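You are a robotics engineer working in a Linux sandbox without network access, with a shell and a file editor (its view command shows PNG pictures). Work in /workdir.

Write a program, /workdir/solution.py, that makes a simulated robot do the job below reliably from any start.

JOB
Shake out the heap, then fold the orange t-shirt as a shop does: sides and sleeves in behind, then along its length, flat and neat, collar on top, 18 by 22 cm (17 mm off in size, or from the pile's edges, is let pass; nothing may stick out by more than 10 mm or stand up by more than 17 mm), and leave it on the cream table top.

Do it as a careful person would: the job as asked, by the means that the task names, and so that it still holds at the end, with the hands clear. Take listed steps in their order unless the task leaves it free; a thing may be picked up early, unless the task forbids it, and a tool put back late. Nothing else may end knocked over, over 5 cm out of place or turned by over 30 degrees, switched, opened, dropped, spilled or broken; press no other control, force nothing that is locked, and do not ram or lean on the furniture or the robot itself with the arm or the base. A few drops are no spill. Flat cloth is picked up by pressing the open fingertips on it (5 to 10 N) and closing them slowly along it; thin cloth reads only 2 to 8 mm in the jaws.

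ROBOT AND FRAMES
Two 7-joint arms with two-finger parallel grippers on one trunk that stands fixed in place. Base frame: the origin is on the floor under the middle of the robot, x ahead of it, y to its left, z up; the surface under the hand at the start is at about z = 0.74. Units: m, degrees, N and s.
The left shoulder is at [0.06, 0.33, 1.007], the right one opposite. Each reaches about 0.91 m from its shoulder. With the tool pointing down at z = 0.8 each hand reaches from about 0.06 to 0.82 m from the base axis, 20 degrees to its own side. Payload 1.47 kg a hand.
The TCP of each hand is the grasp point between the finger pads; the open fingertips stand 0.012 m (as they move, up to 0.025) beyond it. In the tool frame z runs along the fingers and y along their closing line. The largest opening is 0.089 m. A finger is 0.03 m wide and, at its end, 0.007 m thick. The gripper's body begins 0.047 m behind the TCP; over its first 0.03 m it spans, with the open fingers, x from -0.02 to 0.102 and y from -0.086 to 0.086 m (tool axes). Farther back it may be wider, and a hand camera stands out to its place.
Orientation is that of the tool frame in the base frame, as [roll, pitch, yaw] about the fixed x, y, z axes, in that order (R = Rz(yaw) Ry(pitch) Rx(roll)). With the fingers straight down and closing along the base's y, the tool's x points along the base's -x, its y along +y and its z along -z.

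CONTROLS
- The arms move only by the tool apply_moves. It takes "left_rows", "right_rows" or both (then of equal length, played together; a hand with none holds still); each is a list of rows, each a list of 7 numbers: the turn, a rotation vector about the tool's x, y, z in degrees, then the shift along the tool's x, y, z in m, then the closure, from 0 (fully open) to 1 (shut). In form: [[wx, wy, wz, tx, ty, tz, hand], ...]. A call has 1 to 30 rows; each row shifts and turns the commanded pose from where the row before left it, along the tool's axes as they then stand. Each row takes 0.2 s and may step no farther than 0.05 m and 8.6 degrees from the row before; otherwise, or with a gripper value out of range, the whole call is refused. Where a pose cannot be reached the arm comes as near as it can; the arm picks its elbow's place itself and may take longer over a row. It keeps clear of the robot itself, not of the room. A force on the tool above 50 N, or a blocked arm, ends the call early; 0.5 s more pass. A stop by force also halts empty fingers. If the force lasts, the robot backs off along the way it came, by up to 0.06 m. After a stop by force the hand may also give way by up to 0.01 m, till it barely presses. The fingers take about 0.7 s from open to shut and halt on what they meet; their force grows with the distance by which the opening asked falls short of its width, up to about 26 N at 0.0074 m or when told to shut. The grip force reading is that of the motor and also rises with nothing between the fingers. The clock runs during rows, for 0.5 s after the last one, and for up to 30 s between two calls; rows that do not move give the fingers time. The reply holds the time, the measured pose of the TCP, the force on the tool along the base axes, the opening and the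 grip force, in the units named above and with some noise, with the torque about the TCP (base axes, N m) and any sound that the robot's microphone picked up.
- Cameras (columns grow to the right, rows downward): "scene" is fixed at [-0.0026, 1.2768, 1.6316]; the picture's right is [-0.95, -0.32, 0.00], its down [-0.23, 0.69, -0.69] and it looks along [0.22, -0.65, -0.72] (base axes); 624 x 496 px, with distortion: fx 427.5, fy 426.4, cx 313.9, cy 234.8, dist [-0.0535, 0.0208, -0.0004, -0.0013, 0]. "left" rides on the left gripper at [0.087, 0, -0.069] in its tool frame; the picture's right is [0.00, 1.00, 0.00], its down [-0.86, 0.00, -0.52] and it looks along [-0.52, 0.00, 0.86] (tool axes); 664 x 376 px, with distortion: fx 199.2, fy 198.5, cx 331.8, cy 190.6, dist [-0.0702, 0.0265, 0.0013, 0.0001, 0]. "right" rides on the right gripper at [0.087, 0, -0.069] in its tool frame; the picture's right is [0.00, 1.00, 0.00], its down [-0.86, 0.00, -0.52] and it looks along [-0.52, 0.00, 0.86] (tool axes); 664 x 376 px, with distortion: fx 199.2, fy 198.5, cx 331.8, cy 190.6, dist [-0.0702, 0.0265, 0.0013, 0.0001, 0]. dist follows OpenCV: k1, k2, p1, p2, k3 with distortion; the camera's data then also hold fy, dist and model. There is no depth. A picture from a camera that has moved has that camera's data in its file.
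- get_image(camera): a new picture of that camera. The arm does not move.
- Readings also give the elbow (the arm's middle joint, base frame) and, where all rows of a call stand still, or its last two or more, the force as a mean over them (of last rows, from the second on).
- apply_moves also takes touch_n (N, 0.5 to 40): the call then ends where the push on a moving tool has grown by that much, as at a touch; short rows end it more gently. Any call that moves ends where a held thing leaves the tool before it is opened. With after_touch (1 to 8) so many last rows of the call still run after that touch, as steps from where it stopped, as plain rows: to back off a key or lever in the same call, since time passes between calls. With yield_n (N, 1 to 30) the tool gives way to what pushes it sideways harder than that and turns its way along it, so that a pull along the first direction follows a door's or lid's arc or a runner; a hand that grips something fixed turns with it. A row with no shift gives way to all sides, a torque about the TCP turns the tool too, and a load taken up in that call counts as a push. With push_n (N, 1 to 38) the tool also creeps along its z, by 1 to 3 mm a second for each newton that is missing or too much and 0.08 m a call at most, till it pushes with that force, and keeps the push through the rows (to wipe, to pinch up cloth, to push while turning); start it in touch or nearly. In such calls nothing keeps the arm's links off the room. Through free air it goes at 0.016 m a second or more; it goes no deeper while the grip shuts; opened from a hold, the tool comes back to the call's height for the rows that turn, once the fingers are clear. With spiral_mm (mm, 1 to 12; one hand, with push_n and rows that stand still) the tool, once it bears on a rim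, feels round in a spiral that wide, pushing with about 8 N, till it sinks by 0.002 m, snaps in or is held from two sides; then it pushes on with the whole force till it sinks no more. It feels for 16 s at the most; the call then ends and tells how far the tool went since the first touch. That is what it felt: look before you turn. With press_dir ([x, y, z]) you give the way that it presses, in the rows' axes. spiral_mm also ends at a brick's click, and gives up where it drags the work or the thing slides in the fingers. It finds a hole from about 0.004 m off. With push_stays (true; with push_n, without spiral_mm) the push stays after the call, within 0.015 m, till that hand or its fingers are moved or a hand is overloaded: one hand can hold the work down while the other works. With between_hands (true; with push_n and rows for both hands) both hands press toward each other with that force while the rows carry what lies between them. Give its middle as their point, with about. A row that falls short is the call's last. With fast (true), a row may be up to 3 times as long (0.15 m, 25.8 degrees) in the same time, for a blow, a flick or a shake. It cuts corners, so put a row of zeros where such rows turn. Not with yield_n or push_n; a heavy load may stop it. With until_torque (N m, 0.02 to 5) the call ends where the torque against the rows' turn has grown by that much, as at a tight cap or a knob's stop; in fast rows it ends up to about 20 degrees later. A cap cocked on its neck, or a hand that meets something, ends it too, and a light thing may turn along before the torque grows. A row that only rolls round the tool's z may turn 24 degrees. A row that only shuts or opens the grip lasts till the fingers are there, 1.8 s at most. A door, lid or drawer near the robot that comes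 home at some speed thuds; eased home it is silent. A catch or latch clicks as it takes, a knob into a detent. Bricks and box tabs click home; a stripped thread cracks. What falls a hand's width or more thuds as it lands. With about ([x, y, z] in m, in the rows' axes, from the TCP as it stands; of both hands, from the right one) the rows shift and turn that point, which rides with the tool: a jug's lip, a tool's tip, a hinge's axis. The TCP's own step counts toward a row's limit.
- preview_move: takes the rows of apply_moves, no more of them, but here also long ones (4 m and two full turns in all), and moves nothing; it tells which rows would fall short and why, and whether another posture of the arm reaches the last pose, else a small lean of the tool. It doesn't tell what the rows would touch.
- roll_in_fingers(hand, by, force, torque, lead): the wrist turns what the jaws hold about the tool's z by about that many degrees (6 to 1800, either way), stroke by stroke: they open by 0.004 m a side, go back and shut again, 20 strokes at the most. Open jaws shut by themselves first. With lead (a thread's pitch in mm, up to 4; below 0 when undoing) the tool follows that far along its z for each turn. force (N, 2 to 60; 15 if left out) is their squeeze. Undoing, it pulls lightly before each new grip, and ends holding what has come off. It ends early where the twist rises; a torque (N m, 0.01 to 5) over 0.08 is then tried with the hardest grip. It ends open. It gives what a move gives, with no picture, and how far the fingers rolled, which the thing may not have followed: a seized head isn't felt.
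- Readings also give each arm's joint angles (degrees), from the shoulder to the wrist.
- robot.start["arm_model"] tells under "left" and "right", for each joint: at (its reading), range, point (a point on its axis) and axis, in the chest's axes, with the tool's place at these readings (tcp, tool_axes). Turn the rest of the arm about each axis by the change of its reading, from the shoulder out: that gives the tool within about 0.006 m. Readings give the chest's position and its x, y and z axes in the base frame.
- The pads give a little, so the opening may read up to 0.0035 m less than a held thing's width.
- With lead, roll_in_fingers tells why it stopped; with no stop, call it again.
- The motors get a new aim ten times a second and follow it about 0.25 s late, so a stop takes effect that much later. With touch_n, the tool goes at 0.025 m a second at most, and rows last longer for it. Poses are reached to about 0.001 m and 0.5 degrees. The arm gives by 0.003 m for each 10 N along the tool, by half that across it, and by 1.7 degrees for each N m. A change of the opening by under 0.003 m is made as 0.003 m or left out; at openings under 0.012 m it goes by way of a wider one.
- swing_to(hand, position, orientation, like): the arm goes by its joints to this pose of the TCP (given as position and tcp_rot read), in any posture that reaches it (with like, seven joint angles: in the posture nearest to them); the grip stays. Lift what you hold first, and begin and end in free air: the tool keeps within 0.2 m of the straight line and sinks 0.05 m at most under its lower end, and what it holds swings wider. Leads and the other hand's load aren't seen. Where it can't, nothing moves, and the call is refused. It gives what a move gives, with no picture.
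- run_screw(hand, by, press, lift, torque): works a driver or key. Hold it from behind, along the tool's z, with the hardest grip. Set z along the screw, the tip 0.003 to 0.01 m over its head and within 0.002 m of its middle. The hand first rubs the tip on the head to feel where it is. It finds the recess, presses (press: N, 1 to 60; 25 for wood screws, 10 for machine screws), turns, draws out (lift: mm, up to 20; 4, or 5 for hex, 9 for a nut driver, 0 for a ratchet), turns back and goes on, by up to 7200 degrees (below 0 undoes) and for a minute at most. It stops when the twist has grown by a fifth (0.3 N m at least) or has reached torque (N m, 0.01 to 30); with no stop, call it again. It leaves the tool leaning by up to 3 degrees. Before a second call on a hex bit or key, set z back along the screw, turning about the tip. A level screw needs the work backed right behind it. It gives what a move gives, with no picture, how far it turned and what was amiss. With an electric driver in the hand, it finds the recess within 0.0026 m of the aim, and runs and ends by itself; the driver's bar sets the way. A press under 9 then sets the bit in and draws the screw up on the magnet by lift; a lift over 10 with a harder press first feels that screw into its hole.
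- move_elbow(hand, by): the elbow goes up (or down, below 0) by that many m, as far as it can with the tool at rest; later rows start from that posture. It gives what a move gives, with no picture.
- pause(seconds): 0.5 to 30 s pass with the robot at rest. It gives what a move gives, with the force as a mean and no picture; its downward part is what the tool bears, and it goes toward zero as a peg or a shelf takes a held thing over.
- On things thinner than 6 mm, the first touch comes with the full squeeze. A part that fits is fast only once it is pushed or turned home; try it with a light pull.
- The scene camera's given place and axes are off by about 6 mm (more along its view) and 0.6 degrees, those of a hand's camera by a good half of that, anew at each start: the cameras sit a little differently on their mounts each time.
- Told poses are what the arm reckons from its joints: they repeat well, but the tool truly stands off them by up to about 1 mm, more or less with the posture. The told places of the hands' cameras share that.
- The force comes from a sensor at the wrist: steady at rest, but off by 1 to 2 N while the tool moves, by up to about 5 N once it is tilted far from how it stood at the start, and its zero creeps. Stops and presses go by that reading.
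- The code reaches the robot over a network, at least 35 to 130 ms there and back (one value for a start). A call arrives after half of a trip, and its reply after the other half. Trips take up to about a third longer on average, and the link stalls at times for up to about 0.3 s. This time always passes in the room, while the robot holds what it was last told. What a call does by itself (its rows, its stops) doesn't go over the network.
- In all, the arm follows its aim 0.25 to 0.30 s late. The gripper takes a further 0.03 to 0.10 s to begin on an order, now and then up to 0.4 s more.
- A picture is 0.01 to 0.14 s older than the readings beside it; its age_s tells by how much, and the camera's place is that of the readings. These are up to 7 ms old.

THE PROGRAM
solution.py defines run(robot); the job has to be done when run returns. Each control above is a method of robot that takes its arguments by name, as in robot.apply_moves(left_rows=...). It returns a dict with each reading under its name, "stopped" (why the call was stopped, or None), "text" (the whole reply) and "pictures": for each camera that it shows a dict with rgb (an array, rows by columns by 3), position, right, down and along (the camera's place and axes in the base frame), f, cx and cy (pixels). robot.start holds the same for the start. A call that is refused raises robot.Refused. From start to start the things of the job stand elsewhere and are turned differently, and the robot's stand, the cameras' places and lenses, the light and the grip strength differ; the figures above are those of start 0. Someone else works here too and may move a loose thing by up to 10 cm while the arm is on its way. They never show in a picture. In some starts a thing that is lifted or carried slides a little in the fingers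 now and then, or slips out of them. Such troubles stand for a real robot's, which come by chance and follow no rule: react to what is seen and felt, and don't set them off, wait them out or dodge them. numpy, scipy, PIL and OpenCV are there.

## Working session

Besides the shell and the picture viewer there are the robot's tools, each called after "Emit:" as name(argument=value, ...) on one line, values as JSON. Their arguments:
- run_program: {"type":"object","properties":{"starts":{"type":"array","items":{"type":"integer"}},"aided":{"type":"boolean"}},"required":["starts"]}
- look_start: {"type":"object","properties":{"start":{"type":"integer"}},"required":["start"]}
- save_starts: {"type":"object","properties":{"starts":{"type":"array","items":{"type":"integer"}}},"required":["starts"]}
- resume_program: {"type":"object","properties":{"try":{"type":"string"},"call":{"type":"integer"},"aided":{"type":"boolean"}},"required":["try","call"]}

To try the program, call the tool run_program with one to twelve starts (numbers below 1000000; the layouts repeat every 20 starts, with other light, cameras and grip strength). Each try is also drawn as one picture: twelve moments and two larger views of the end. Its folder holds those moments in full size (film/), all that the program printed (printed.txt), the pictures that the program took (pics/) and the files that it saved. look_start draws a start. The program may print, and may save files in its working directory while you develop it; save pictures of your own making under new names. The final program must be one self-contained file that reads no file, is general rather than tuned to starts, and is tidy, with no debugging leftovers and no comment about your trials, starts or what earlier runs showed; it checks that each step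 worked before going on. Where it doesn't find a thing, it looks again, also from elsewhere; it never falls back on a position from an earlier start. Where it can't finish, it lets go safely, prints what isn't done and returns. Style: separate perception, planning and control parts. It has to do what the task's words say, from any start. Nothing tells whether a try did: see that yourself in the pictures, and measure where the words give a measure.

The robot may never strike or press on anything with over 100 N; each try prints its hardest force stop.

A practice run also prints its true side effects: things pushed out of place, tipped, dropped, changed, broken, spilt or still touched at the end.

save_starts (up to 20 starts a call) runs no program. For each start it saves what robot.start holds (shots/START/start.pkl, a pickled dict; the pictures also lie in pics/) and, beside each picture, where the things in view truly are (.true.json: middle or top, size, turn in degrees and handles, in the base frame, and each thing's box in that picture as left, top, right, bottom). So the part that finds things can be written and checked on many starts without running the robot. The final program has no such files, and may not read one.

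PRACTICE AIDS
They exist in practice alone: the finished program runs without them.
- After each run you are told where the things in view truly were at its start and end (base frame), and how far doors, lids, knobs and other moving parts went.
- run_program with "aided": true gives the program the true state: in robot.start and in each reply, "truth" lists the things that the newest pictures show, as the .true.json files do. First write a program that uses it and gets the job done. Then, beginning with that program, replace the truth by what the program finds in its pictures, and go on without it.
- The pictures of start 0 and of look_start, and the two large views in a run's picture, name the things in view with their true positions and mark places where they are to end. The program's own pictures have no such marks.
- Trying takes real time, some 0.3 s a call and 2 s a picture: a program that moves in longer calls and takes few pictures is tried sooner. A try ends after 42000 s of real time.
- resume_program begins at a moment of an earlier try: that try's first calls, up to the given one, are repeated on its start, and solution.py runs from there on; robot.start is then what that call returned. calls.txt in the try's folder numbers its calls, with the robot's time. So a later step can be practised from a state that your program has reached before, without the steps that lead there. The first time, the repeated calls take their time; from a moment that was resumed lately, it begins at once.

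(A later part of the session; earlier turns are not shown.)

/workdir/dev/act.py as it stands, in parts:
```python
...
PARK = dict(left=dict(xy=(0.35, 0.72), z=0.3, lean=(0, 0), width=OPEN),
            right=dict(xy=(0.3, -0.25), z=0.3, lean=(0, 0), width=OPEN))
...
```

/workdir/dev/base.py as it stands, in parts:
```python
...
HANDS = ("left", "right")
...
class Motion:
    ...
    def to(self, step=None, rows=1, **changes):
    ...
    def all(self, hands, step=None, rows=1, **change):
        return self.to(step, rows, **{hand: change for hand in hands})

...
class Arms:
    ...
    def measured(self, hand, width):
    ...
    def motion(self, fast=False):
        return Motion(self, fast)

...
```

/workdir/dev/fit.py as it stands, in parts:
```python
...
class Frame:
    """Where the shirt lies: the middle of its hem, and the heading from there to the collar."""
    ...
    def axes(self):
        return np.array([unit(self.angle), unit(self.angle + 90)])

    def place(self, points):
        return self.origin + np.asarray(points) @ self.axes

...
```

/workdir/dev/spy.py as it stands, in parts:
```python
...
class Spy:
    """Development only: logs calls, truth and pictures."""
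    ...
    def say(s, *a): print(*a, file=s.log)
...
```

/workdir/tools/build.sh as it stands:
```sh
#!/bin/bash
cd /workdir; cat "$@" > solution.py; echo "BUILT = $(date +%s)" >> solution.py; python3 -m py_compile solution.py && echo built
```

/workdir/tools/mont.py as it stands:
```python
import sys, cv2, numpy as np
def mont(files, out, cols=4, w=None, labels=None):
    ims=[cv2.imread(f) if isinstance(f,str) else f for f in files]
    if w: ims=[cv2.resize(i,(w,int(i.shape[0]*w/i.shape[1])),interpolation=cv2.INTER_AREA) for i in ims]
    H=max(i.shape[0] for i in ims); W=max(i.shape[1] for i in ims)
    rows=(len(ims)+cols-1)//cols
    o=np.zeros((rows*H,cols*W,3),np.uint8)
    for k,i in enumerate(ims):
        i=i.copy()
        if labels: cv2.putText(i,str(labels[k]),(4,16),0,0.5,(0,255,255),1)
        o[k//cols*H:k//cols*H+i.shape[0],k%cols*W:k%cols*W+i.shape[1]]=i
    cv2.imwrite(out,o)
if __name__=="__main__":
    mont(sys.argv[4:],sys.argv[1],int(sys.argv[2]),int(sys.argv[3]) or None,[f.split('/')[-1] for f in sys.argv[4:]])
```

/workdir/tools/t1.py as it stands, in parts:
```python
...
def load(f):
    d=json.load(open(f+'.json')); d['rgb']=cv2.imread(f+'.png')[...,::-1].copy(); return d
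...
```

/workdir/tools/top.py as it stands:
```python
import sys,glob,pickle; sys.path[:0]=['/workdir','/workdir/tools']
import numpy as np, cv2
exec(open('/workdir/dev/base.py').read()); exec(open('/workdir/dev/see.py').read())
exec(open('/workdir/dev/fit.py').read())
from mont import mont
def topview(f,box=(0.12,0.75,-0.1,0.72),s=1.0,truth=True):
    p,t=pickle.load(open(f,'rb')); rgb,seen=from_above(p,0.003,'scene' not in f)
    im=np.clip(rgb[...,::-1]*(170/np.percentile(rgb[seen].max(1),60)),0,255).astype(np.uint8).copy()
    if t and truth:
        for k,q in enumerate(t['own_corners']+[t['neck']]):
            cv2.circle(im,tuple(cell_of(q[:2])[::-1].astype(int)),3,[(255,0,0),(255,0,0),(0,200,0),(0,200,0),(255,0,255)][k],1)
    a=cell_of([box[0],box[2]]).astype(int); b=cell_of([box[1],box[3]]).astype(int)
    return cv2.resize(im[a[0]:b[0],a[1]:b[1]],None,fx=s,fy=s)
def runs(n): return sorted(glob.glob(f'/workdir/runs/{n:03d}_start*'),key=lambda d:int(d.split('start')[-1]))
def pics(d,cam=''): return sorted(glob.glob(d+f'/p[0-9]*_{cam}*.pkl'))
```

```bash
cd /workdir; grep -v "pic left" runs/016_start2/log.txt | cut -c1-190; cat > tmp/v.py <<'E'
exec(open('/workdir/tools/top.py').read())
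ims=[];lab=[]
d=runs(16)[0]
for f in pics(d,'left')[1::2]:
    ims.append(topview(f,(0.15,0.75,-0.02,0.6),s=1.55)); lab.append(f[-13:])
for f in pics(d,'scene')[1::2]+pics(d,'scene')[-1:]:
    ims.append(cv2.resize(pickle.load(open(f,'rb'))[0]['rgb'][60:260,170:370,::-1],(480,465))); lab.append(f[-14:])
mont(ims,'tmp/m.png',4,None,lab)
E
python3 tmp/v.py
```

```text
{} 1798539104.5212886
1 apply 9r 5/2.5 t110.5 l[0.46, 0.294, 1.174] F[-0.3, 0.3, -0.8] w88.8 
3 apply 9r 5/2.5 t113.0 l[0.46, 0.246, 1.174] F[0.5, -0.4, -0.1] w88.8 
5 pic scene [[0.511, 0.033, 0.742], [0.24, 0.134, 0.763], [0.251, 0.46, 0.747], [0.701, 0.318, 0.744]] [0.504, 0.478, 0.742] 0.766 0.97
fit Frame(origin=array([0.3666455 , 0.08731381]), angle=70.5587840939882) 0.8
6 apply 8r 8/3.9 t116.9 l[0.241, 0.467, 0.885] F[-0.3, -0.3, -0.6] w49.5 r[0.228, 0.15, 0.884] F[-0.1, -0.4, 0.2] w50.2 
7 apply 3r 17/2.0 t118.9 l[0.24, 0.465, 0.768] F[-0.1, -0.2, -0.1] w49.5 r[0.227, 0.151, 0.768] F[-0.2, -0.1, 0.2] w50.2 
8 apply 8r 39/2.3 t121.2 l[0.265, 0.459, 0.768] F[-0.2, -0.4, 5.6] w2.6 r[0.252, 0.145, 0.767] F[-1.5, -0.4, 8.4] w2.6 
9 apply 10r 59/3.5 t124.7 l[0.511, 0.369, 0.773] F[0.0, -0.8, 0.4] w2.6 r[0.326, 0.114, 0.77] F[-0.4, 0.5, 3.5] w2.6 
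10 pic scene [[0.507, 0.034, 0.742], [0.322, 0.103, 0.764], [0.512, 0.369, 0.751], [0.697, 0.318, 0.744]] [0.504, 0.482, 0.742] 0.765 0.75
11 apply 8r 33/3.1 t127.8 l[0.553, 0.354, 0.866] F[-0.2, 0.4, -0.2] w39.6 r[0.366, 0.1, 0.862] F[0.0, -0.1, 0.5] w40.3 
12 apply 4r 3/1.4 t129.2 r[0.3, -0.25, 1.064] F[-0.3, -0.4, 1.4] w88.8 
13 apply 8r 5/2.2 t131.4 l[0.46, 0.295, 1.174] F[-0.5, 0.0, -0.6] w88.4 
15 apply 9r 5/2.5 t133.9 l[0.46, 0.246, 1.174] F[-0.1, -0.1, 0.1] w88.4 
17 pic scene [[0.517, 0.037, 0.742], [0.354, 0.092, 0.747], [0.529, 0.369, 0.746], [0.697, 0.318, 0.744]] [0.504, 0.482, 0.742] 0.765 0.75
fit Frame(origin=array([0.37119354, 0.08325542]), angle=72.37677410854222) 0.5
18 apply 8r 8/3.8 t137.7 l[0.7, 0.308, 0.885] F[0.1, -0.3, -0.3] w50.5 r[0.52, 0.051, 0.887] F[-0.2, -0.2, 0.2] w50.5 
19 apply 3r 15/2.1 t139.8 l[0.7, 0.31, 0.768] F[0.0, -0.2, -0.6] w50.5 r[0.521, 0.052, 0.767] F[-0.1, -0.2, 0.2] w50.5 
20 apply 8r 36/2.2 t142.0 l[0.679, 0.317, 0.767] F[1.0, -0.1, 6.5] w2.3 r[0.497, 0.059, 0.767] F[1.0, -1.1, 7.8] w4.0 
21 apply 10r 57/3.4 t145.4 l[0.422, 0.397, 0.775] F[0.4, -0.1, 0.0] w2.3 r[0.422, 0.082, 0.771] F[-0.6, -0.2, 1.9] w2.6 
22 pic scene [[0.417, 0.067, 0.746], [0.352, 0.092, 0.747], [0.519, 0.371, 0.757], [0.424, 0.403, 0.75]] [0.506, 0.481, 0.742] 0.771 0.51
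23 apply 8r 33/3.1 t148.5 l[0.381, 0.411, 0.869] F[0.1, -0.3, -0.3] w40.3 r[0.381, 0.095, 0.863] F[0.0, -0.2, -0.1] w39.6 
24 apply 4r 5/2.3 t150.8 r[0.299, -0.25, 1.064] F[0.0, -0.3, -0.2] w88.4 
25 apply 8r 6/2.3 t153.1 l[0.461, 0.295, 1.174] F[-0.7, -0.2, -0.2] w88.4 
27 apply 9r 6/2.5 t155.6 l[0.46, 0.246, 1.174] F[0.4, 0.0, -0.1] w88.4 
29 pic scene [[0.389, 0.078, 0.755], [0.342, 0.1, 0.747], [0.522, 0.369, 0.755], [0.416, 0.407, 0.756]] [0.507, 0.48, 0.742] 0.768 0.51
fit Frame(origin=array([0.43301639, 0.50553627]), angle=-107.7181935836977) 0.26
strip [-0.01043856 -0.08547014] [0.42644306 0.09635944] 0.00450092442018414
30 apply 6r 6/2.6 t158.2 l[0.499, 0.475, 0.884] F[-0.3, 0.0, -0.6] w50.5 
31 apply 3r 6/1.2 t159.4 l[0.5, 0.477, 0.767] F[-0.3, -0.1, -0.6] w50.2 
32 apply 8r 36/2.3 t161.7 l[0.493, 0.453, 0.766] F[-0.2, 0.8, 7.2] w3.6 
33 apply 14r 57/3.4 t165.1 l[0.371, 0.122, 0.779] F[0.0, 0.3, -0.3] w2.3 
34 pic scene [[0.389, 0.069, 0.755], [0.333, 0.095, 0.747], [0.449, 0.198, 0.76], [0.388, 0.274, 0.759]] [0.377, 0.121, 0.754] 0.806 0.27
35 apply 8r 33/2.2 t167.3 l[0.357, 0.082, 0.873] F[-0.3, -0.2, 0.1] w39.9 
36 apply 4r 3/1.5 t168.8 l[0.404, 0.215, 1.004] F[-0.8, 0.1, -0.6] w88.8 
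38 apply 9r 6/2.5 t171.3 l[0.404, 0.166, 1.004] F[-0.2, 0.2, -0.5] w88.8 
40 pic scene [[0.389, 0.069, 0.755], [0.333, 0.095, 0.747], [0.452, 0.199, 0.761], [0.39, 0.278, 0.755]] [0.373, 0.11, 0.759] 0.804 0.28
fit Frame(origin=array([0.41288202, 0.05560332]), angle=68.30076269642997) 0.21
```

View /workdir/tmp/m.png

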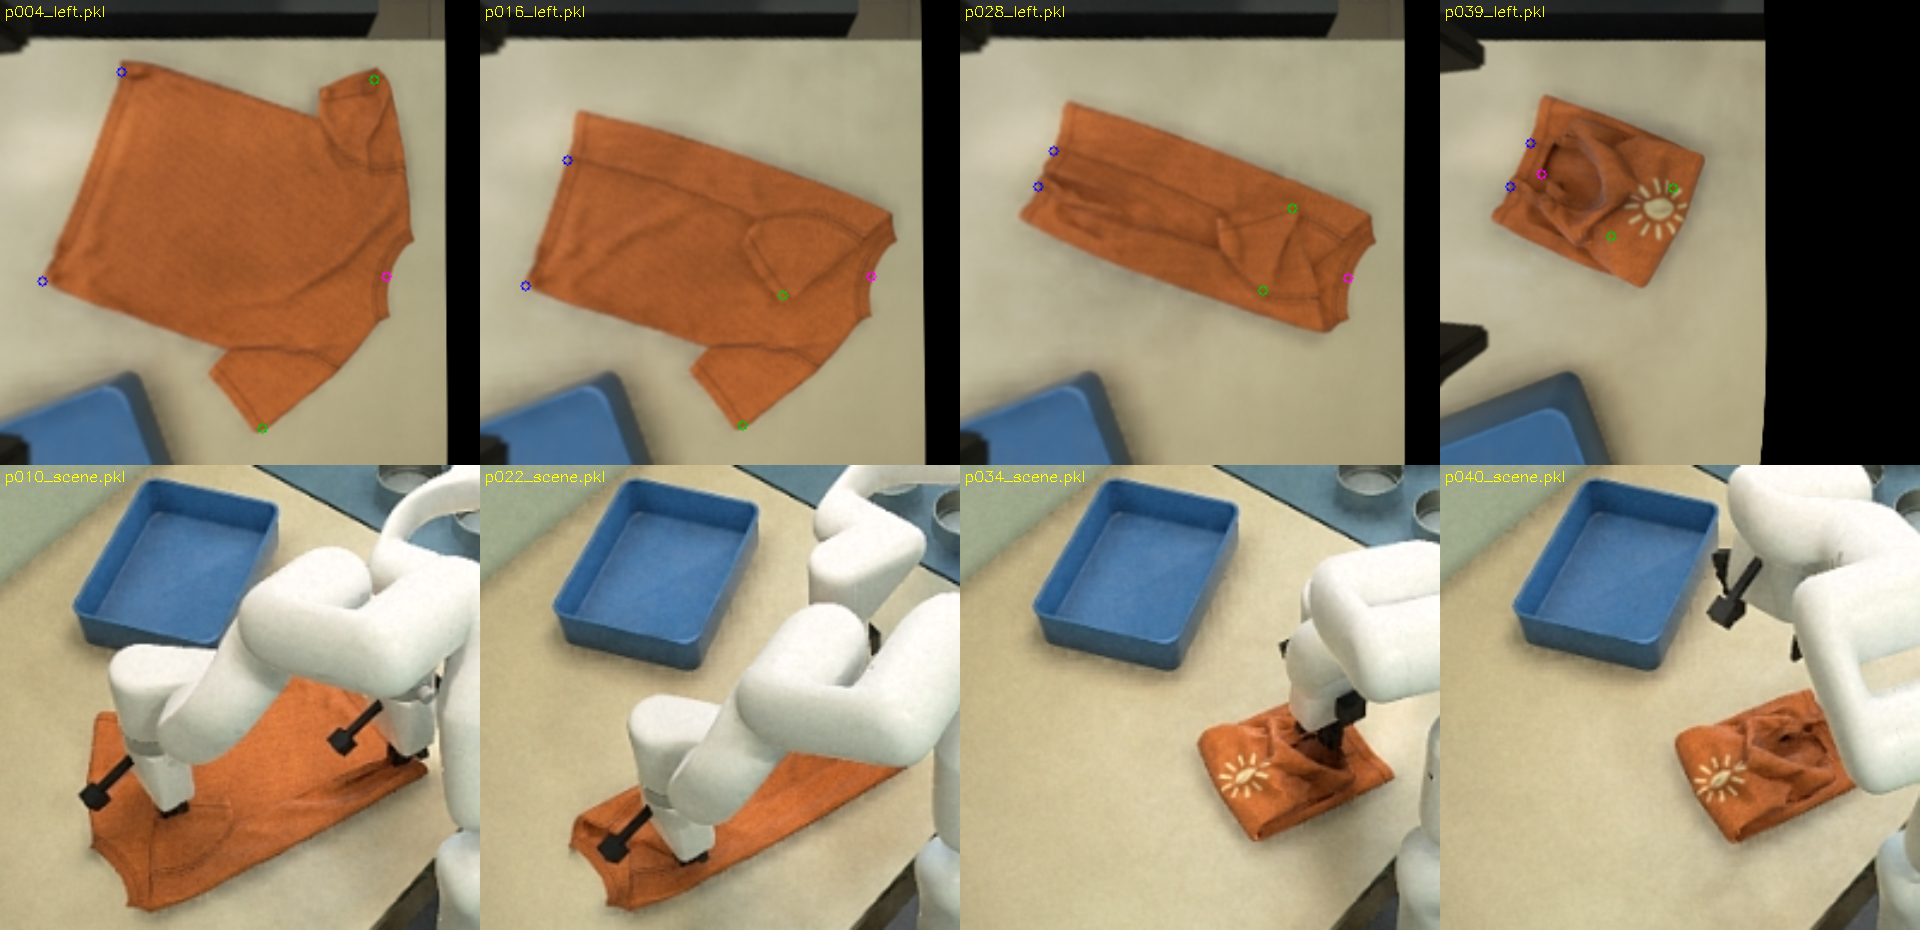

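```bash
cd /workdir; python3 -c "
import pickle;S=pickle.load(open('shots/0/start.pkl','rb'));print(S['arm_model']['left']['range'])"; cat > dev/exp6.py <<'E'


def run(robot):
    spy = Spy(robot, 20*60); a = Arms(spy)
    def both(frame, u, half, lf, z, lean=0, w=0.05, splay=0):
        return dict(left=dict(xy=frame.place([u, half]), z=z, facing=lf, lean=lean*frame.axes[0]-splay*frame.axes[1], width=w),
                    right=dict(xy=frame.place([u, -half]), z=z, facing=frame.angle-90, lean=lean*frame.axes[0], width=w))
    def go(label, **kw):
        ok = a.motion().to(**kw).run()
        spy.say('>>', label, ok, [np.round(a.measured(h, 0).xy-kw[h]['xy'], 3) for h in kw], [np.round(spy.last[h+'_joint angles']).tolist() for h in kw])
    f = Frame(np.array([0.29, -0.09]), 65.0)
    a.motion(True).to(right=PARK['right']).run()
    a.motion(True).to(left=both(f, 0.4, 0.11, -25, 0.15)['left']).run()
    for half in (0.11, 0.085, 0.075, 0.068, 0.06):
        go(f'toward {half}', **both(f, 0.39, half, -25, 0.02))
    go('back', **both(f, 0.39, 0.075, -25, 0.03, w=0))
    go('mid', **both(f, 0.2, 0.075, -25, 0.12, 20, 0))
    go('end', **both(f, 0.05, 0.075, -25, 0.03, 40, 0))
    go('end0', **both(f, 0.02, 0.075, -25, 0.03, 0, 0.04))
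    a.motion().all(HANDS, by=(0, 0, 0.15)).run()
    a.motion(True).to(right=PARK['right']).run()
    f = Frame(np.array([0.38, -0.10]), 95.0)
    a.motion(True).to(left=both(f, 0.38, 0.09, -175, 0.15)['left']).run()
    for half in (0.09, 0.07, 0.06):
        go(f'apart {half}', **both(f, 0.385, half, -175, 0.02))
    go('mid', **both(f, 0.2, 0.068, -175, 0.12, 20, 0))
    go('end', **both(f, 0.05, 0.068, -175, 0.03, 40, 0))
    go('end0', **both(f, 0.02, 0.068, -175, 0.03, 0, 0.04))
    a.motion().all(HANDS, by=(0, 0, 0.1)).run()
E
tools/build.sh dev/base.py dev/see.py dev/fit.py dev/act.py dev/spy.py dev/exp6.py
```

```text
[[-175.0, 175.0], [-116.0, 118.0], [-175.0, 175.0], [-3.0, 181.0], [-175.0, 175.0], [-95.0, 178.0], [-175.0, 175.0]]
built
```

Emit:
run_program(starts=[14], aided=true)

```text
start 14: the program ran to its end; ended at 41 s after 21 calls; force stops 1, the hardest at 55 N; side effects: none; picture: runs/017_start14/film.png
truly, at the start (base frame, m): cream table top top [0.597, 0.428, 0.74], turned 90.0 degrees; orange t-shirt middle [0.584, 0.429, 0.772], its own corners (two of the hem, then the upper outer ends) [[0.663, 0.434, 0.741], [0.591, 0.425, 0.741], [0.534, 0.527, 0.741], [0.639, 0.352, 0.741]], the middle of its top edge [0.5, 0.451, 0.745], 20% lying open; shallow tiffin tin middle [0.487, -0.272, 0.763], turned 90.0 degrees; shallow tiffin tin middle [0.632, -0.272, 0.763], turned 90.0 degrees; laundry tub middle [0.853, 0.056, 0.775], turned -79.0 degrees
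truly, at the end (base frame, m): orange t-shirt middle [0.584, 0.429, 0.772], its own corners (two of the hem, then the upper outer ends) [[0.663, 0.434, 0.741], [0.591, 0.425, 0.741], [0.534, 0.527, 0.741], [0.639, 0.352, 0.741]], the middle of its top edge [0.5, 0.451, 0.745], 20% lying open; shallow tiffin tin middle [0.487, -0.272, 0.763], turned 90.0 degrees; shallow tiffin tin middle [0.632, -0.272, 0.763], turned 90.0 degrees; shallow tiffin tin middle [0.487, -0.412, 0.763], turned 90.0 degrees; deep tiffin tin middle [0.632, -0.412, 0.773], turned 90.0 degrees; laundry tub middle [0.853, 0.056, 0.775], turned -79.0 degrees
```

```bash
cd /workdir; cut -c1-330 runs/017_start14/log.txt | sed 's/array//g'
```

```text
1 apply 3r 3/1.3 t1.3 r[0.299, -0.25, 1.064] F[-0.1, -1.3, 1.1] w88.7 
2 apply 10r 6/2.6 t3.9 l[0.359, 0.319, 0.914] F[0.0, -0.1, 0.1] w50.4 
3 apply 28r 16/6.8 t10.7 l[0.356, 0.31, 0.785] F[-0.1, 0.1, 0.2] w50.4 r[0.553, 0.214, 0.784] F[-0.2, 0.0, 0.1] w49.7 
>> toward 0.11 True [([ 0.001, -0.   ]), ([ 0.001, -0.   ])] [[5.0, -10.0, -2.0, 164.0, -0.0, 26.0, -21.0], [40.0, 61.0, 14.0, 57.0, -15.0, 54.0, 79.0]]
4 apply 1r 3/0.8 t11.5 l[0.378, 0.298, 0.784] F[0.4, -0.2, 0.1] w50.4 r[0.531, 0.224, 0.784] F[0.3, 0.1, 0.2] w49.7 
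>> toward 0.085 True [([-0.   , -0.001]), ([ 0.001, -0.001])] [[6.0, -6.0, -0.0, 159.0, -0.0, 27.0, -19.0], [43.0, 63.0, 14.0, 52.0, -15.0, 60.0, 81.0]]
5 apply 1r 2/1.1 t12.6 l[0.382, 0.297, 0.782] F[-9.3, 3.8, 0.5] w50.4 r[0.527, 0.226, 0.784] F[9.3, -3.7, -0.4] w49.7 
>> toward 0.075 True [([-0.004,  0.002]), ([ 0.006, -0.004])] [[6.0, -5.0, -0.0, 160.0, 0.0, 24.0, -20.0], [42.0, 63.0, 15.0, 54.0, -14.0, 60.0, 81.0]]
6 apply 1r 2/0.8 t13.4 l[0.385, 0.294, 0.781] F[-26.9, 8.2, 2.8] w50.4 r[0.527, 0.223, 0.784] F[26.9, -7.7, -2.8] w49.7 
>> toward 0.068 False [([-0.008,  0.002]), ([ 0.012, -0.009])] [[6.0, -5.0, 0.0, 160.0, 1.0, 23.0, -20.0], [42.0, 63.0, 15.0, 53.0, -13.0, 60.0, 80.0]]
7 apply 1r 2/0.8 t14.2 l[0.385, 0.294, 0.782] F[-0.6, 0.4, -0.6] w50.4 r[0.527, 0.223, 0.784] F[0.1, -0.1, -0.1] w49.1 stopped in row 1 (left hand): the arm was blocked (hand on the other a stops so far: 1
>> toward 0.06 False [([-0.014,  0.005]), ([ 0.018, -0.012])] [[6.0, -5.0, -0.0, 161.0, 2.0, 21.0, -21.0], [42.0, 63.0, 15.0, 52.0, -12.0, 61.0, 80.0]]
8 apply 1r 4/1.4 t15.6 l[0.382, 0.297, 0.793] F[-10.8, 3.5, 1.9] w0.0 r[0.53, 0.223, 0.794] F[10.7, -3.2, -1.7] w0.0  stops so far: 1
>> back True [([-0.005,  0.001]), ([ 0.008, -0.006])] [[6.0, -7.0, 0.0, 159.0, -0.0, 28.0, -19.0], [43.0, 62.0, 14.0, 54.0, -14.0, 60.0, 81.0]]
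9 apply 5r 5/1.6 t17.2 l[0.307, 0.12, 0.883] F[-18.4, 18.2, 3.6] w0.0 r[0.446, 0.047, 0.88] F[18.1, -18.1, -4.0] w0.0  stops so far: 1
>> mid True [([0.005, 0.004]), ([ 0.007, -0.004])] [[20.0, -19.0, 31.0, 149.0, -10.0, 54.0, 31.0], [14.0, 10.0, 29.0, 128.0, 13.0, 24.0, 56.0]]
10 apply 5r 6/1.6 t18.8 l[0.285, 0.083, 0.861] F[-23.8, 2.7, -4.6] w0.0 r[0.42, -0.002, 0.852] F[23.9, -2.2, 4.9] w0.0  stops so far: 1
>> end False [([0.047, 0.105]), ([0.045, 0.084])] [[21.0, -8.0, 40.0, 143.0, -20.0, 59.0, 44.0], [-36.0, 14.0, 74.0, 144.0, 3.0, 8.0, 58.0]]
11 apply 4r 4/1.5 t20.3 l[0.231, -0.034, 0.792] F[-26.8, 16.0, -6.8] w40.0 r[0.373, -0.108, 0.791] F[26.6, -16.6, 6.6] w39.6  stops so far: 1
>> end0 True [([0.001, 0.005]), ([ 0.006, -0.004])] [[23.0, 8.0, 40.0, 144.0, -9.0, 30.0, 49.0], [-36.0, 9.0, 69.0, 148.0, -12.0, 29.0, 69.0]]
12 apply 4r 6/2.5 t22.8 l[0.237, -0.037, 0.882] F[2.7, 0.0, 1.3] w40.0 r[0.37, -0.107, 0.884] F[2.1, -1.2, 3.6] w39.6 stopped in row 4 (left hand): the force on the tool passed its limit a stops so far: 2, the hardest at 55 N
13 apply 2r 3/1.2 t24.0 r[0.292, -0.244, 1.066] F[0.3, 0.2, 0.0] w88.4  stops so far: 2, the hardest at 55 N
14 apply 8r 6/2.8 t26.8 l[0.257, 0.271, 0.914] F[0.5, 0.1, 0.2] w50.4  stops so far: 2, the hardest at 55 N
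15 apply 14r 11/4.0 t30.8 l[0.256, 0.276, 0.784] F[0.1, -0.2, -0.2] w50.4 r[0.436, 0.289, 0.783] F[0.1, 0.1, 0.1] w49.1  stops so far: 2, the hardest at 55 N
>> apart 0.09 True [([-0.001,  0.001]), ([ 0.001, -0.   ])] [[35.0, -37.0, -33.0, 180.0, -33.0, 37.0, -140.0], [55.0, 62.0, 8.0, 55.0, -8.0, 59.0, 57.0]]
16 apply 1r 3/0.8 t31.6 l[0.278, 0.277, 0.784] F[0.3, 0.1, -0.1] w50.4 r[0.416, 0.288, 0.784] F[-0.2, 0.0, -0.2] w49.1  stops so far: 2, the hardest at 55 N
>> apart 0.07 True [([ 0.001, -0.   ]), ([ 0.001, -0.   ])] [[38.0, -30.0, -35.0, 176.0, -32.0, 33.0, -141.0], [56.0, 61.0, 8.0, 55.0, -8.0, 61.0, 58.0]]
17 apply 1r 3/0.9 t32.5 l[0.287, 0.279, 0.784] F[0.3, 0.3, -0.2] w50.4 r[0.406, 0.288, 0.785] F[-0.1, 0.0, 0.0] w49.1  stops so far: 2, the hardest at 55 N
>> apart 0.06 True [([-0.   ,  0.001]), ([-0., -0.])] [[39.0, -28.0, -36.0, 175.0, -31.0, 32.0, -142.0], [56.0, 60.0, 8.0, 57.0, -8.0, 61.0, 59.0]]
18 apply 5r 7/2.0 t34.5 l[0.291, 0.183, 0.834] F[0.1, -0.1, -0.2] w20.3 r[0.42, 0.175, 0.844] F[0.3, 0.0, 0.1] w19.6  stops so far: 2, the hardest at 55 N
>> mid False [([-0.004,  0.094]), ([-0.011,  0.075])] [[55.0, -22.0, -19.0, 160.0, -19.0, 48.0, -124.0], [40.0, 30.0, 15.0, 101.0, 1.0, 39.0, 46.0]]
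19 apply 6r 15/4.0 t38.5 l[0.294, 0.134, 0.826] F[0.2, -0.3, -0.1] w20.3 r[0.428, 0.095, 0.826] F[-0.6, 0.5, 0.0] w13.7  stops so far: 2, the hardest at 55 N
>> end False [([-0.014,  0.196]), ([-0.016,  0.148])] [[134.0, -73.0, -79.0, 144.0, -68.0, 98.0, -76.0], [22.0, 23.0, 24.0, 120.0, 17.0, 25.0, 24.0]]
20 apply 5r 8/1.4 t39.9 l[0.304, -0.005, 0.806] F[-0.1, 0.2, -0.1] w36.7 r[0.442, -0.04, 0.801] F[-0.4, 0.3, 0.1] w34.7  stops so far: 2, the hardest at 55 N
>> end0 False [([-0.007,  0.083]), ([-0.004,  0.036])] [[157.0, -73.0, -88.0, 129.0, -74.0, 86.0, -71.0], [23.0, 16.0, 13.0, 128.0, 1.0, 34.0, 30.0]]
21 apply 3r 6/1.3 t41.2 l[0.304, -0.005, 0.906] F[0.3, 0.1, -0.1] w34.0 r[0.442, -0.041, 0.9] F[-0.2, -0.1, -0.4] w34.7  stops so far: 2, the hardest at 55 N
```

```bash
cd /workdir; ls; ls dev tools; cat dev/base.py
```

```text
__pycache__
dev
pics
runs
shots
solution.py
start0
tmp
tools
dev:
act.py
base.py
base_v1.py
exp2.py
exp3.py
exp4.py
exp5.py
exp6.py
fit.py
lib0.py
see.py
see_v1.py
spy.py

tools:
build.sh
dry.py
fake.py
kin.py
mont.py
t1.py
top.py
from dataclasses import dataclass, replace

import cv2
import numpy as np
from scipy import ndimage, optimize
from scipy.spatial.transform import Rotation

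HANDS = ("left", "right")
SHOULDER = {"left": np.array([0.06, 0.33, 1.007]), "right": np.array([0.06, -0.33, 1.007])}
TABLE_Z = 0.74
OPEN = 0.089
FINGERTIP = 0.0243


def unit(degrees):
    return np.array([np.cos(np.radians(degrees)), np.sin(np.radians(degrees))])


def heading(v):
    return float(np.degrees(np.arctan2(v[1], v[0])))


def length(v):
    return float(np.linalg.norm(v))


def direction(v):
    return np.asarray(v, float) / max(length(v), 1e-9)


def left_of(v):
    return np.array([-v[1], v[0]])


@dataclass(frozen=True)
class Pose:
    """A hand's aim: the place of its shut fingertips, with `z` above the table. `facing` is the heading
    of its camera's side; `lean` is the way in which the fingers point off the vertical, as a level
    vector whose length is the angle in degrees."""
    xy: np.ndarray
    z: float
    facing: float
    lean: np.ndarray
    width: float

    @property
    def position(self):
        return np.array([*self.xy, TABLE_Z + self.z]) - self.rotation.apply([0, 0, FINGERTIP])

    @property
    def rotation(self):
        tilt = Rotation.from_rotvec([self.lean[1], -self.lean[0], 0], degrees=True)
        return tilt * Rotation.from_euler("xz", [180, self.facing], degrees=True)

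    def toward(self, other, t):
        return Pose(*(np.add(np.multiply(a, 1 - t), np.multiply(b, t))
                      for a, b in zip(vars(self).values(), vars(other).values())))


def bearing(hand, xy):
    return heading(np.asarray(xy) - SHOULDER[hand][:2])


def wrist_facing(hand, xy, facing):
    """The equal of this heading that lies within the last joint's travel."""
    return bearing(hand, xy) + (facing - bearing(hand, xy) + 180) % 360 - 180


def in_reach(hand, pose):
    along = pose.rotation.apply([0, 0, 1])
    wrist = pose.position - 0.247 * along - SHOULDER[hand]
    across = length(np.cross(wrist, along))
    return np.hypot(wrist @ along, across - 0.076) < 0.628


def leaned_to_reach(hand, pose):
    outward = unit(bearing(hand, pose.xy))
    for extra in range(0, 90, 3):
        leaned = replace(pose, lean=pose.lean + extra * outward)
        if in_reach(hand, leaned):
            return leaned
    return pose


class Mishap(Exception):
    """A step did not go as planned."""


class Motion:
    """A chain of straight legs for one or both hands, played in as few calls as possible."""

    def __init__(self, arms, fast=False):
        self.arms, self.fast = arms, fast
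        self.paths = {hand: [arms.aim[hand]] for hand in HANDS}
        self.moving = set()

    def to(self, step=None, rows=1, **changes):
        scale = 2.8 if self.fast else 1.0
        step = step or 0.045 * scale
        goals = {}
        for hand in HANDS:
            start = goal = self.paths[hand][-1]
            if hand in changes:
                change = dict(changes[hand])
                shift = np.asarray(change.pop("by", (0, 0, 0)), float)
                turn = change.pop("turn", 0)
                goal = replace(start, **{k: np.asarray(v, float) for k, v in change.items()})
                goal = replace(goal, xy=goal.xy + shift[:2], z=goal.z + shift[2], facing=goal.facing + turn)
                goal = leaned_to_reach(hand, goal)
                self.moving.add(hand)
            angle = np.hypot(goal.facing - start.facing, length(goal.lean - start.lean))
            rows = max(rows, length(goal.position - start.position) / step, angle / (7.4 * scale))
            goals[hand] = goal
        rows = int(np.ceil(rows - 1e-6))
        for hand, goal in goals.items():
            start = self.paths[hand][-1]
            self.paths[hand] += [start.toward(goal, k / rows) for k in range(1, rows + 1)]
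        return self

    def all(self, hands, step=None, rows=1, **change):
        return self.to(step, rows, **{hand: change for hand in hands})

    def run(self, **options):
        if self.fast:
            options["fast"] = True
        return self.arms.play({hand: self.paths[hand][1:] for hand in HANDS if hand in self.moving}, options)


class Arms:
    def __init__(self, robot):
        self.robot, self.reading = robot, robot.start
        self.aim = {hand: self.measured(hand, OPEN if self.width(hand) > 0.02 else 0.0) for hand in HANDS}

    def width(self, hand):
        return self.reading[hand + "_width"]

    def force(self, hand):
        return np.array(self.reading[hand + "_force"])

    def measured(self, hand, width):
        position = np.array(self.reading[hand + "_position"], float)
        rotation = Rotation.from_euler("xyz", self.reading[hand + "_tcp_rot"], degrees=True)
        along = rotation.apply([0, 0, 1])
        lean = direction(along[:2]) * np.degrees(np.arccos(np.clip(-along[2], -1, 1)))
        upright = Rotation.from_rotvec([-lean[1], lean[0], 0], degrees=True) * rotation
        facing = wrist_facing(hand, position[:2], heading(upright.apply([1, 0, 0])))
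        tip = position + FINGERTIP * along
        return Pose(tip[:2], tip[2] - TABLE_Z, facing, lean, width)

    def motion(self, fast=False):
        return Motion(self, fast)

    def rows(self, hand, path):
        rows, here = [], self.measured(hand, 0.0)
        for pose in path:
            back = here.rotation.inv()
            rows.append([float(v) for v in (*(back * pose.rotation).as_rotvec(degrees=True),
                                            *back.apply(pose.position - here.position),
                                            np.clip(1 - pose.width / OPEN, 0, 1))])
            here = pose
        return rows

    def play(self, paths, options):
        """Returns whether every hand came to the end of its path."""
        count = len(next(iter(paths.values())))
        for first in range(0, count, 30):
            parts = {hand: path[first:first + 30] for hand, path in paths.items()}
            self.reading = self.robot.apply_moves(
                **{hand + "_rows": self.rows(hand, part) for hand, part in parts.items()}, **options)
            arrived = not self.reading["stopped"]
            for hand, part in parts.items():
                here = self.measured(hand, part[-1].width)
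                nearest = min([self.aim[hand]] + part, key=lambda pose: length(pose.position - here.position)
                              + (pose.rotation.inv() * here.rotation).magnitude() / 10)
                missed = (length(here.position - part[-1].position) > 0.015
                          or (here.rotation.inv() * part[-1].rotation).magnitude() > 0.1)
                facing = nearest.facing + (here.facing - nearest.facing + 180) % 360 - 180
                self.aim[hand] = replace(here, facing=facing, width=nearest.width if missed else here.width)
                if length(here.position - part[-1].position) < 0.003 and not missed:
                    self.aim[hand] = part[-1]
                arrived = arrived and not missed
            if not arrived:
                return False
        return True

    def picture(self, camera):
        return self.robot.get_image(camera=camera)["pictures"][camera]
```

```bash
cd /workdir; cat dev/see.py dev/fit.py
```

```text
CELL = 0.002
ORIGIN = np.array([0.05, -0.35])
SHAPE = (500, 760)
GRID = np.stack(np.meshgrid(*(ORIGIN[k] + CELL * np.arange(SHAPE[k]) for k in (0, 1)), indexing="ij"), -1)


def cell_of(xy):
    return (np.asarray(xy) - ORIGIN) / CELL


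def sample(field, xy):
    return ndimage.map_coordinates(field, np.moveaxis(cell_of(xy), -1, 0), order=1, mode="nearest")


def project(picture, points):
    """Pixel columns and rows of base frame points; -1 for those far outside the view."""
    axes = np.array([picture[k] for k in ("right", "down", "along")], np.float32)
    x, y, depth = np.moveaxis((points - np.array(picture["position"])).astype(np.float32) @ axes.T, -1, 0)
    x, y = x / np.maximum(depth, 1e-3), y / np.maximum(depth, 1e-3)
    x, y = np.clip(x, -3, 3), np.clip(y, -3, 3)
    k1, k2, p1, p2, k3 = picture.get("dist", np.zeros(5))
    r2 = x * x + y * y
    radial = 1 + r2 * (k1 + r2 * (k2 + r2 * k3))
    u = picture["cx"] + picture["f"] * (x * radial + 2 * p1 * x * y + p2 * (r2 + 2 * x * x))
    v = picture["cy"] + picture.get("fy", picture["f"]) * (y * radial + p1 * (r2 + 2 * y * y) + 2 * p2 * x * y)
    ahead = (depth > 0.02) & (r2 < 6)
    return np.where(ahead, u, -1).astype(np.float32), np.where(ahead, v, -1).astype(np.float32)


def from_above(picture, height=0.003, on_hand=True):
    """The picture laid onto the table's plane, and which cells of it the camera sees."""
    rgb = np.asarray(picture["rgb"], np.float32)
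    u, v = project(picture, np.dstack([GRID, np.full(SHAPE, TABLE_Z + height)]))
    seen = (u > 1) & (v > 1) & (u < rgb.shape[1] - 2) & (v < rgb.shape[0] - 2)
    if on_hand:
        side, low = np.abs(u - picture["cx"]) / picture["f"], (v - picture["cy"]) / picture["f"]
        seen &= (low < 0.08) | ((side < 0.28) & (low < 0.55)) | ((side > 0.72) & (low < 0.36))
    return cv2.remap(rgb, u, v, cv2.INTER_LINEAR), seen


def redness(rgb):
    return (rgb[..., 0] - rgb[..., 1]) / (rgb[..., 0] + rgb[..., 1] + 10)


def largest(mask):
    labels, count = ndimage.label(mask)
    return labels == 1 + np.argmax(np.bincount(labels.ravel())[1:]) if count else mask


def cloth_mask(pictures, height=0.003):
    """The cells that the pictures show as orange, taken over all that see them."""
    orange, views = np.zeros(SHAPE), np.zeros(SHAPE)
    for picture in pictures:
        rgb, seen = from_above(picture, height)
        weight = np.minimum(ndimage.distance_transform_edt(seen), 10)
        orange += weight * ndimage.gaussian_filter(1.0 * (redness(rgb) > 0.17), 1.5)
        views += weight
    mask = (orange > views / 2) & (GRID[..., 0] > 0.19) & (GRID[..., 0] < 0.97)
    return ndimage.binary_fill_holes(largest(ndimage.binary_opening(mask)))


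def outline(mask):
    contour = max(cv2.findContours(mask.astype(np.uint8), cv2.RETR_EXTERNAL, cv2.CHAIN_APPROX_NONE)[0], key=len)
    return ORIGIN + CELL * contour[:, 0, ::-1]


def tips(mask, radius=0.05):
    """Points where the outline sticks out, each with the way into the cloth and how much cloth surrounds it."""
    rim, cells = outline(mask), GRID[mask][::3]
    near = np.linalg.norm(rim[:, None] - cells, axis=2) < radius
    cover = ndimage.gaussian_filter1d(near.sum(1) * 3 * CELL ** 2 / (np.pi * radius ** 2), 2, mode="wrap")
    peaks = np.flatnonzero((cover == ndimage.minimum_filter1d(cover, 25, mode="wrap")) & (cover < 0.42))
    return [(rim[k], direction(cells[near[k]].mean(0) - rim[k]), cover[k]) for k in peaks]


# The flat shirt's half outline, as (along from the hem, across from the middle line).
HEM, ARMPIT, CUFF, SLEEVE = (0.0, 0.156), (0.255, 0.157), (0.237, 0.206), (0.320, 0.250)
HALF = np.array([HEM, ARMPIT, CUFF, SLEEVE, (0.388, 0.136), (0.430, 0.054), (0.417, 0.028)])
PATTERN = np.vstack([HALF * [1, -1], HALF[::-1]])


def resampled(polygon, spacing):
    closed = np.vstack([polygon, polygon[:1]])
    run = np.r_[0, np.cumsum(np.linalg.norm(np.diff(closed, axis=0), axis=1))]
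    marks = np.linspace(0, run[-1], max(int(run[-1] / spacing), 8), endpoint=False)
    return np.column_stack([np.interp(marks, run, closed[:, k]) for k in (0, 1)])


def signed_distance(mask):
    """Distance from the mask's outline, below zero inside."""
    return CELL * np.where(mask, 0.5 - ndimage.distance_transform_edt(mask), ndimage.distance_transform_edt(~mask) - 0.5)


def filled(polygon):
    mask = np.zeros(SHAPE, np.uint8)
    cv2.fillPoly(mask, [np.round(cell_of(polygon)[:, ::-1] * 16).astype(np.int32)], 1, shift=4)
    return mask > 0


@dataclass(frozen=True)
class Frame:
    """Where the shirt lies: the middle of its hem, and the heading from there to the collar."""
    origin: np.ndarray
    angle: float

    @property
    def axes(self):
        return np.array([unit(self.angle), unit(self.angle + 90)])

    def place(self, points):
        return self.origin + np.asarray(points) @ self.axes

    def local(self, points):
        return (np.asarray(points) - self.origin) @ self.axes.T


def fit_pattern(mask, pattern=PATTERN):
    """The frame in which the most of the pattern's outline runs along the cloth's."""
    distance = signed_distance(mask)
    model, rim = (resampled(p, 0.01) @ [1, 1j] for p in (pattern, outline(mask)))
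    chord = lambda z, k: np.exp(1j * np.angle(np.roll(z, -k) - np.roll(z, k)))
    turns = (chord(rim, 4)[:, None] / chord(model, 4)[::3]).ravel()
    shifts = (rim[:, None] - turns.reshape(len(rim), -1) * model[::3]).ravel()
    inward = 0.008j * chord(model, 1)

    def misses(turn, shift, offset=0):
        z = np.multiply.outer(turn, model + offset) + np.asarray(shift)[..., None]
        return sample(distance, np.stack([z.real, z.imag], -1))

    def score(turn, shift, slack):
        miss = misses(turn, shift)
        facing = np.clip((miss - misses(turn, shift, inward)) / 0.008, 0, 1)
        return (facing * np.exp(-(miss / slack) ** 2) - 0.5 * np.clip(-miss / 0.03 - 0.3, 0, 1)).mean(-1)

    fits = [optimize.least_squares(lambda p: misses(np.exp(1j * p[2]), p[0] + 1j * p[1]),
                                   [shifts[k].real, shifts[k].imag, np.angle(turns[k])],
                                   loss="arctan", f_scale=0.008, max_nfev=30).x
            for k in np.argsort(-score(turns, shifts, 0.012))[:20]]
    scores = [score(np.exp(1j * p[2]), p[0] + 1j * p[1], 0.008) for p in fits]
    best = fits[int(np.argmax(scores))]
    return Frame(best[:2], float(np.degrees(best[2]))), max(scores)
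```

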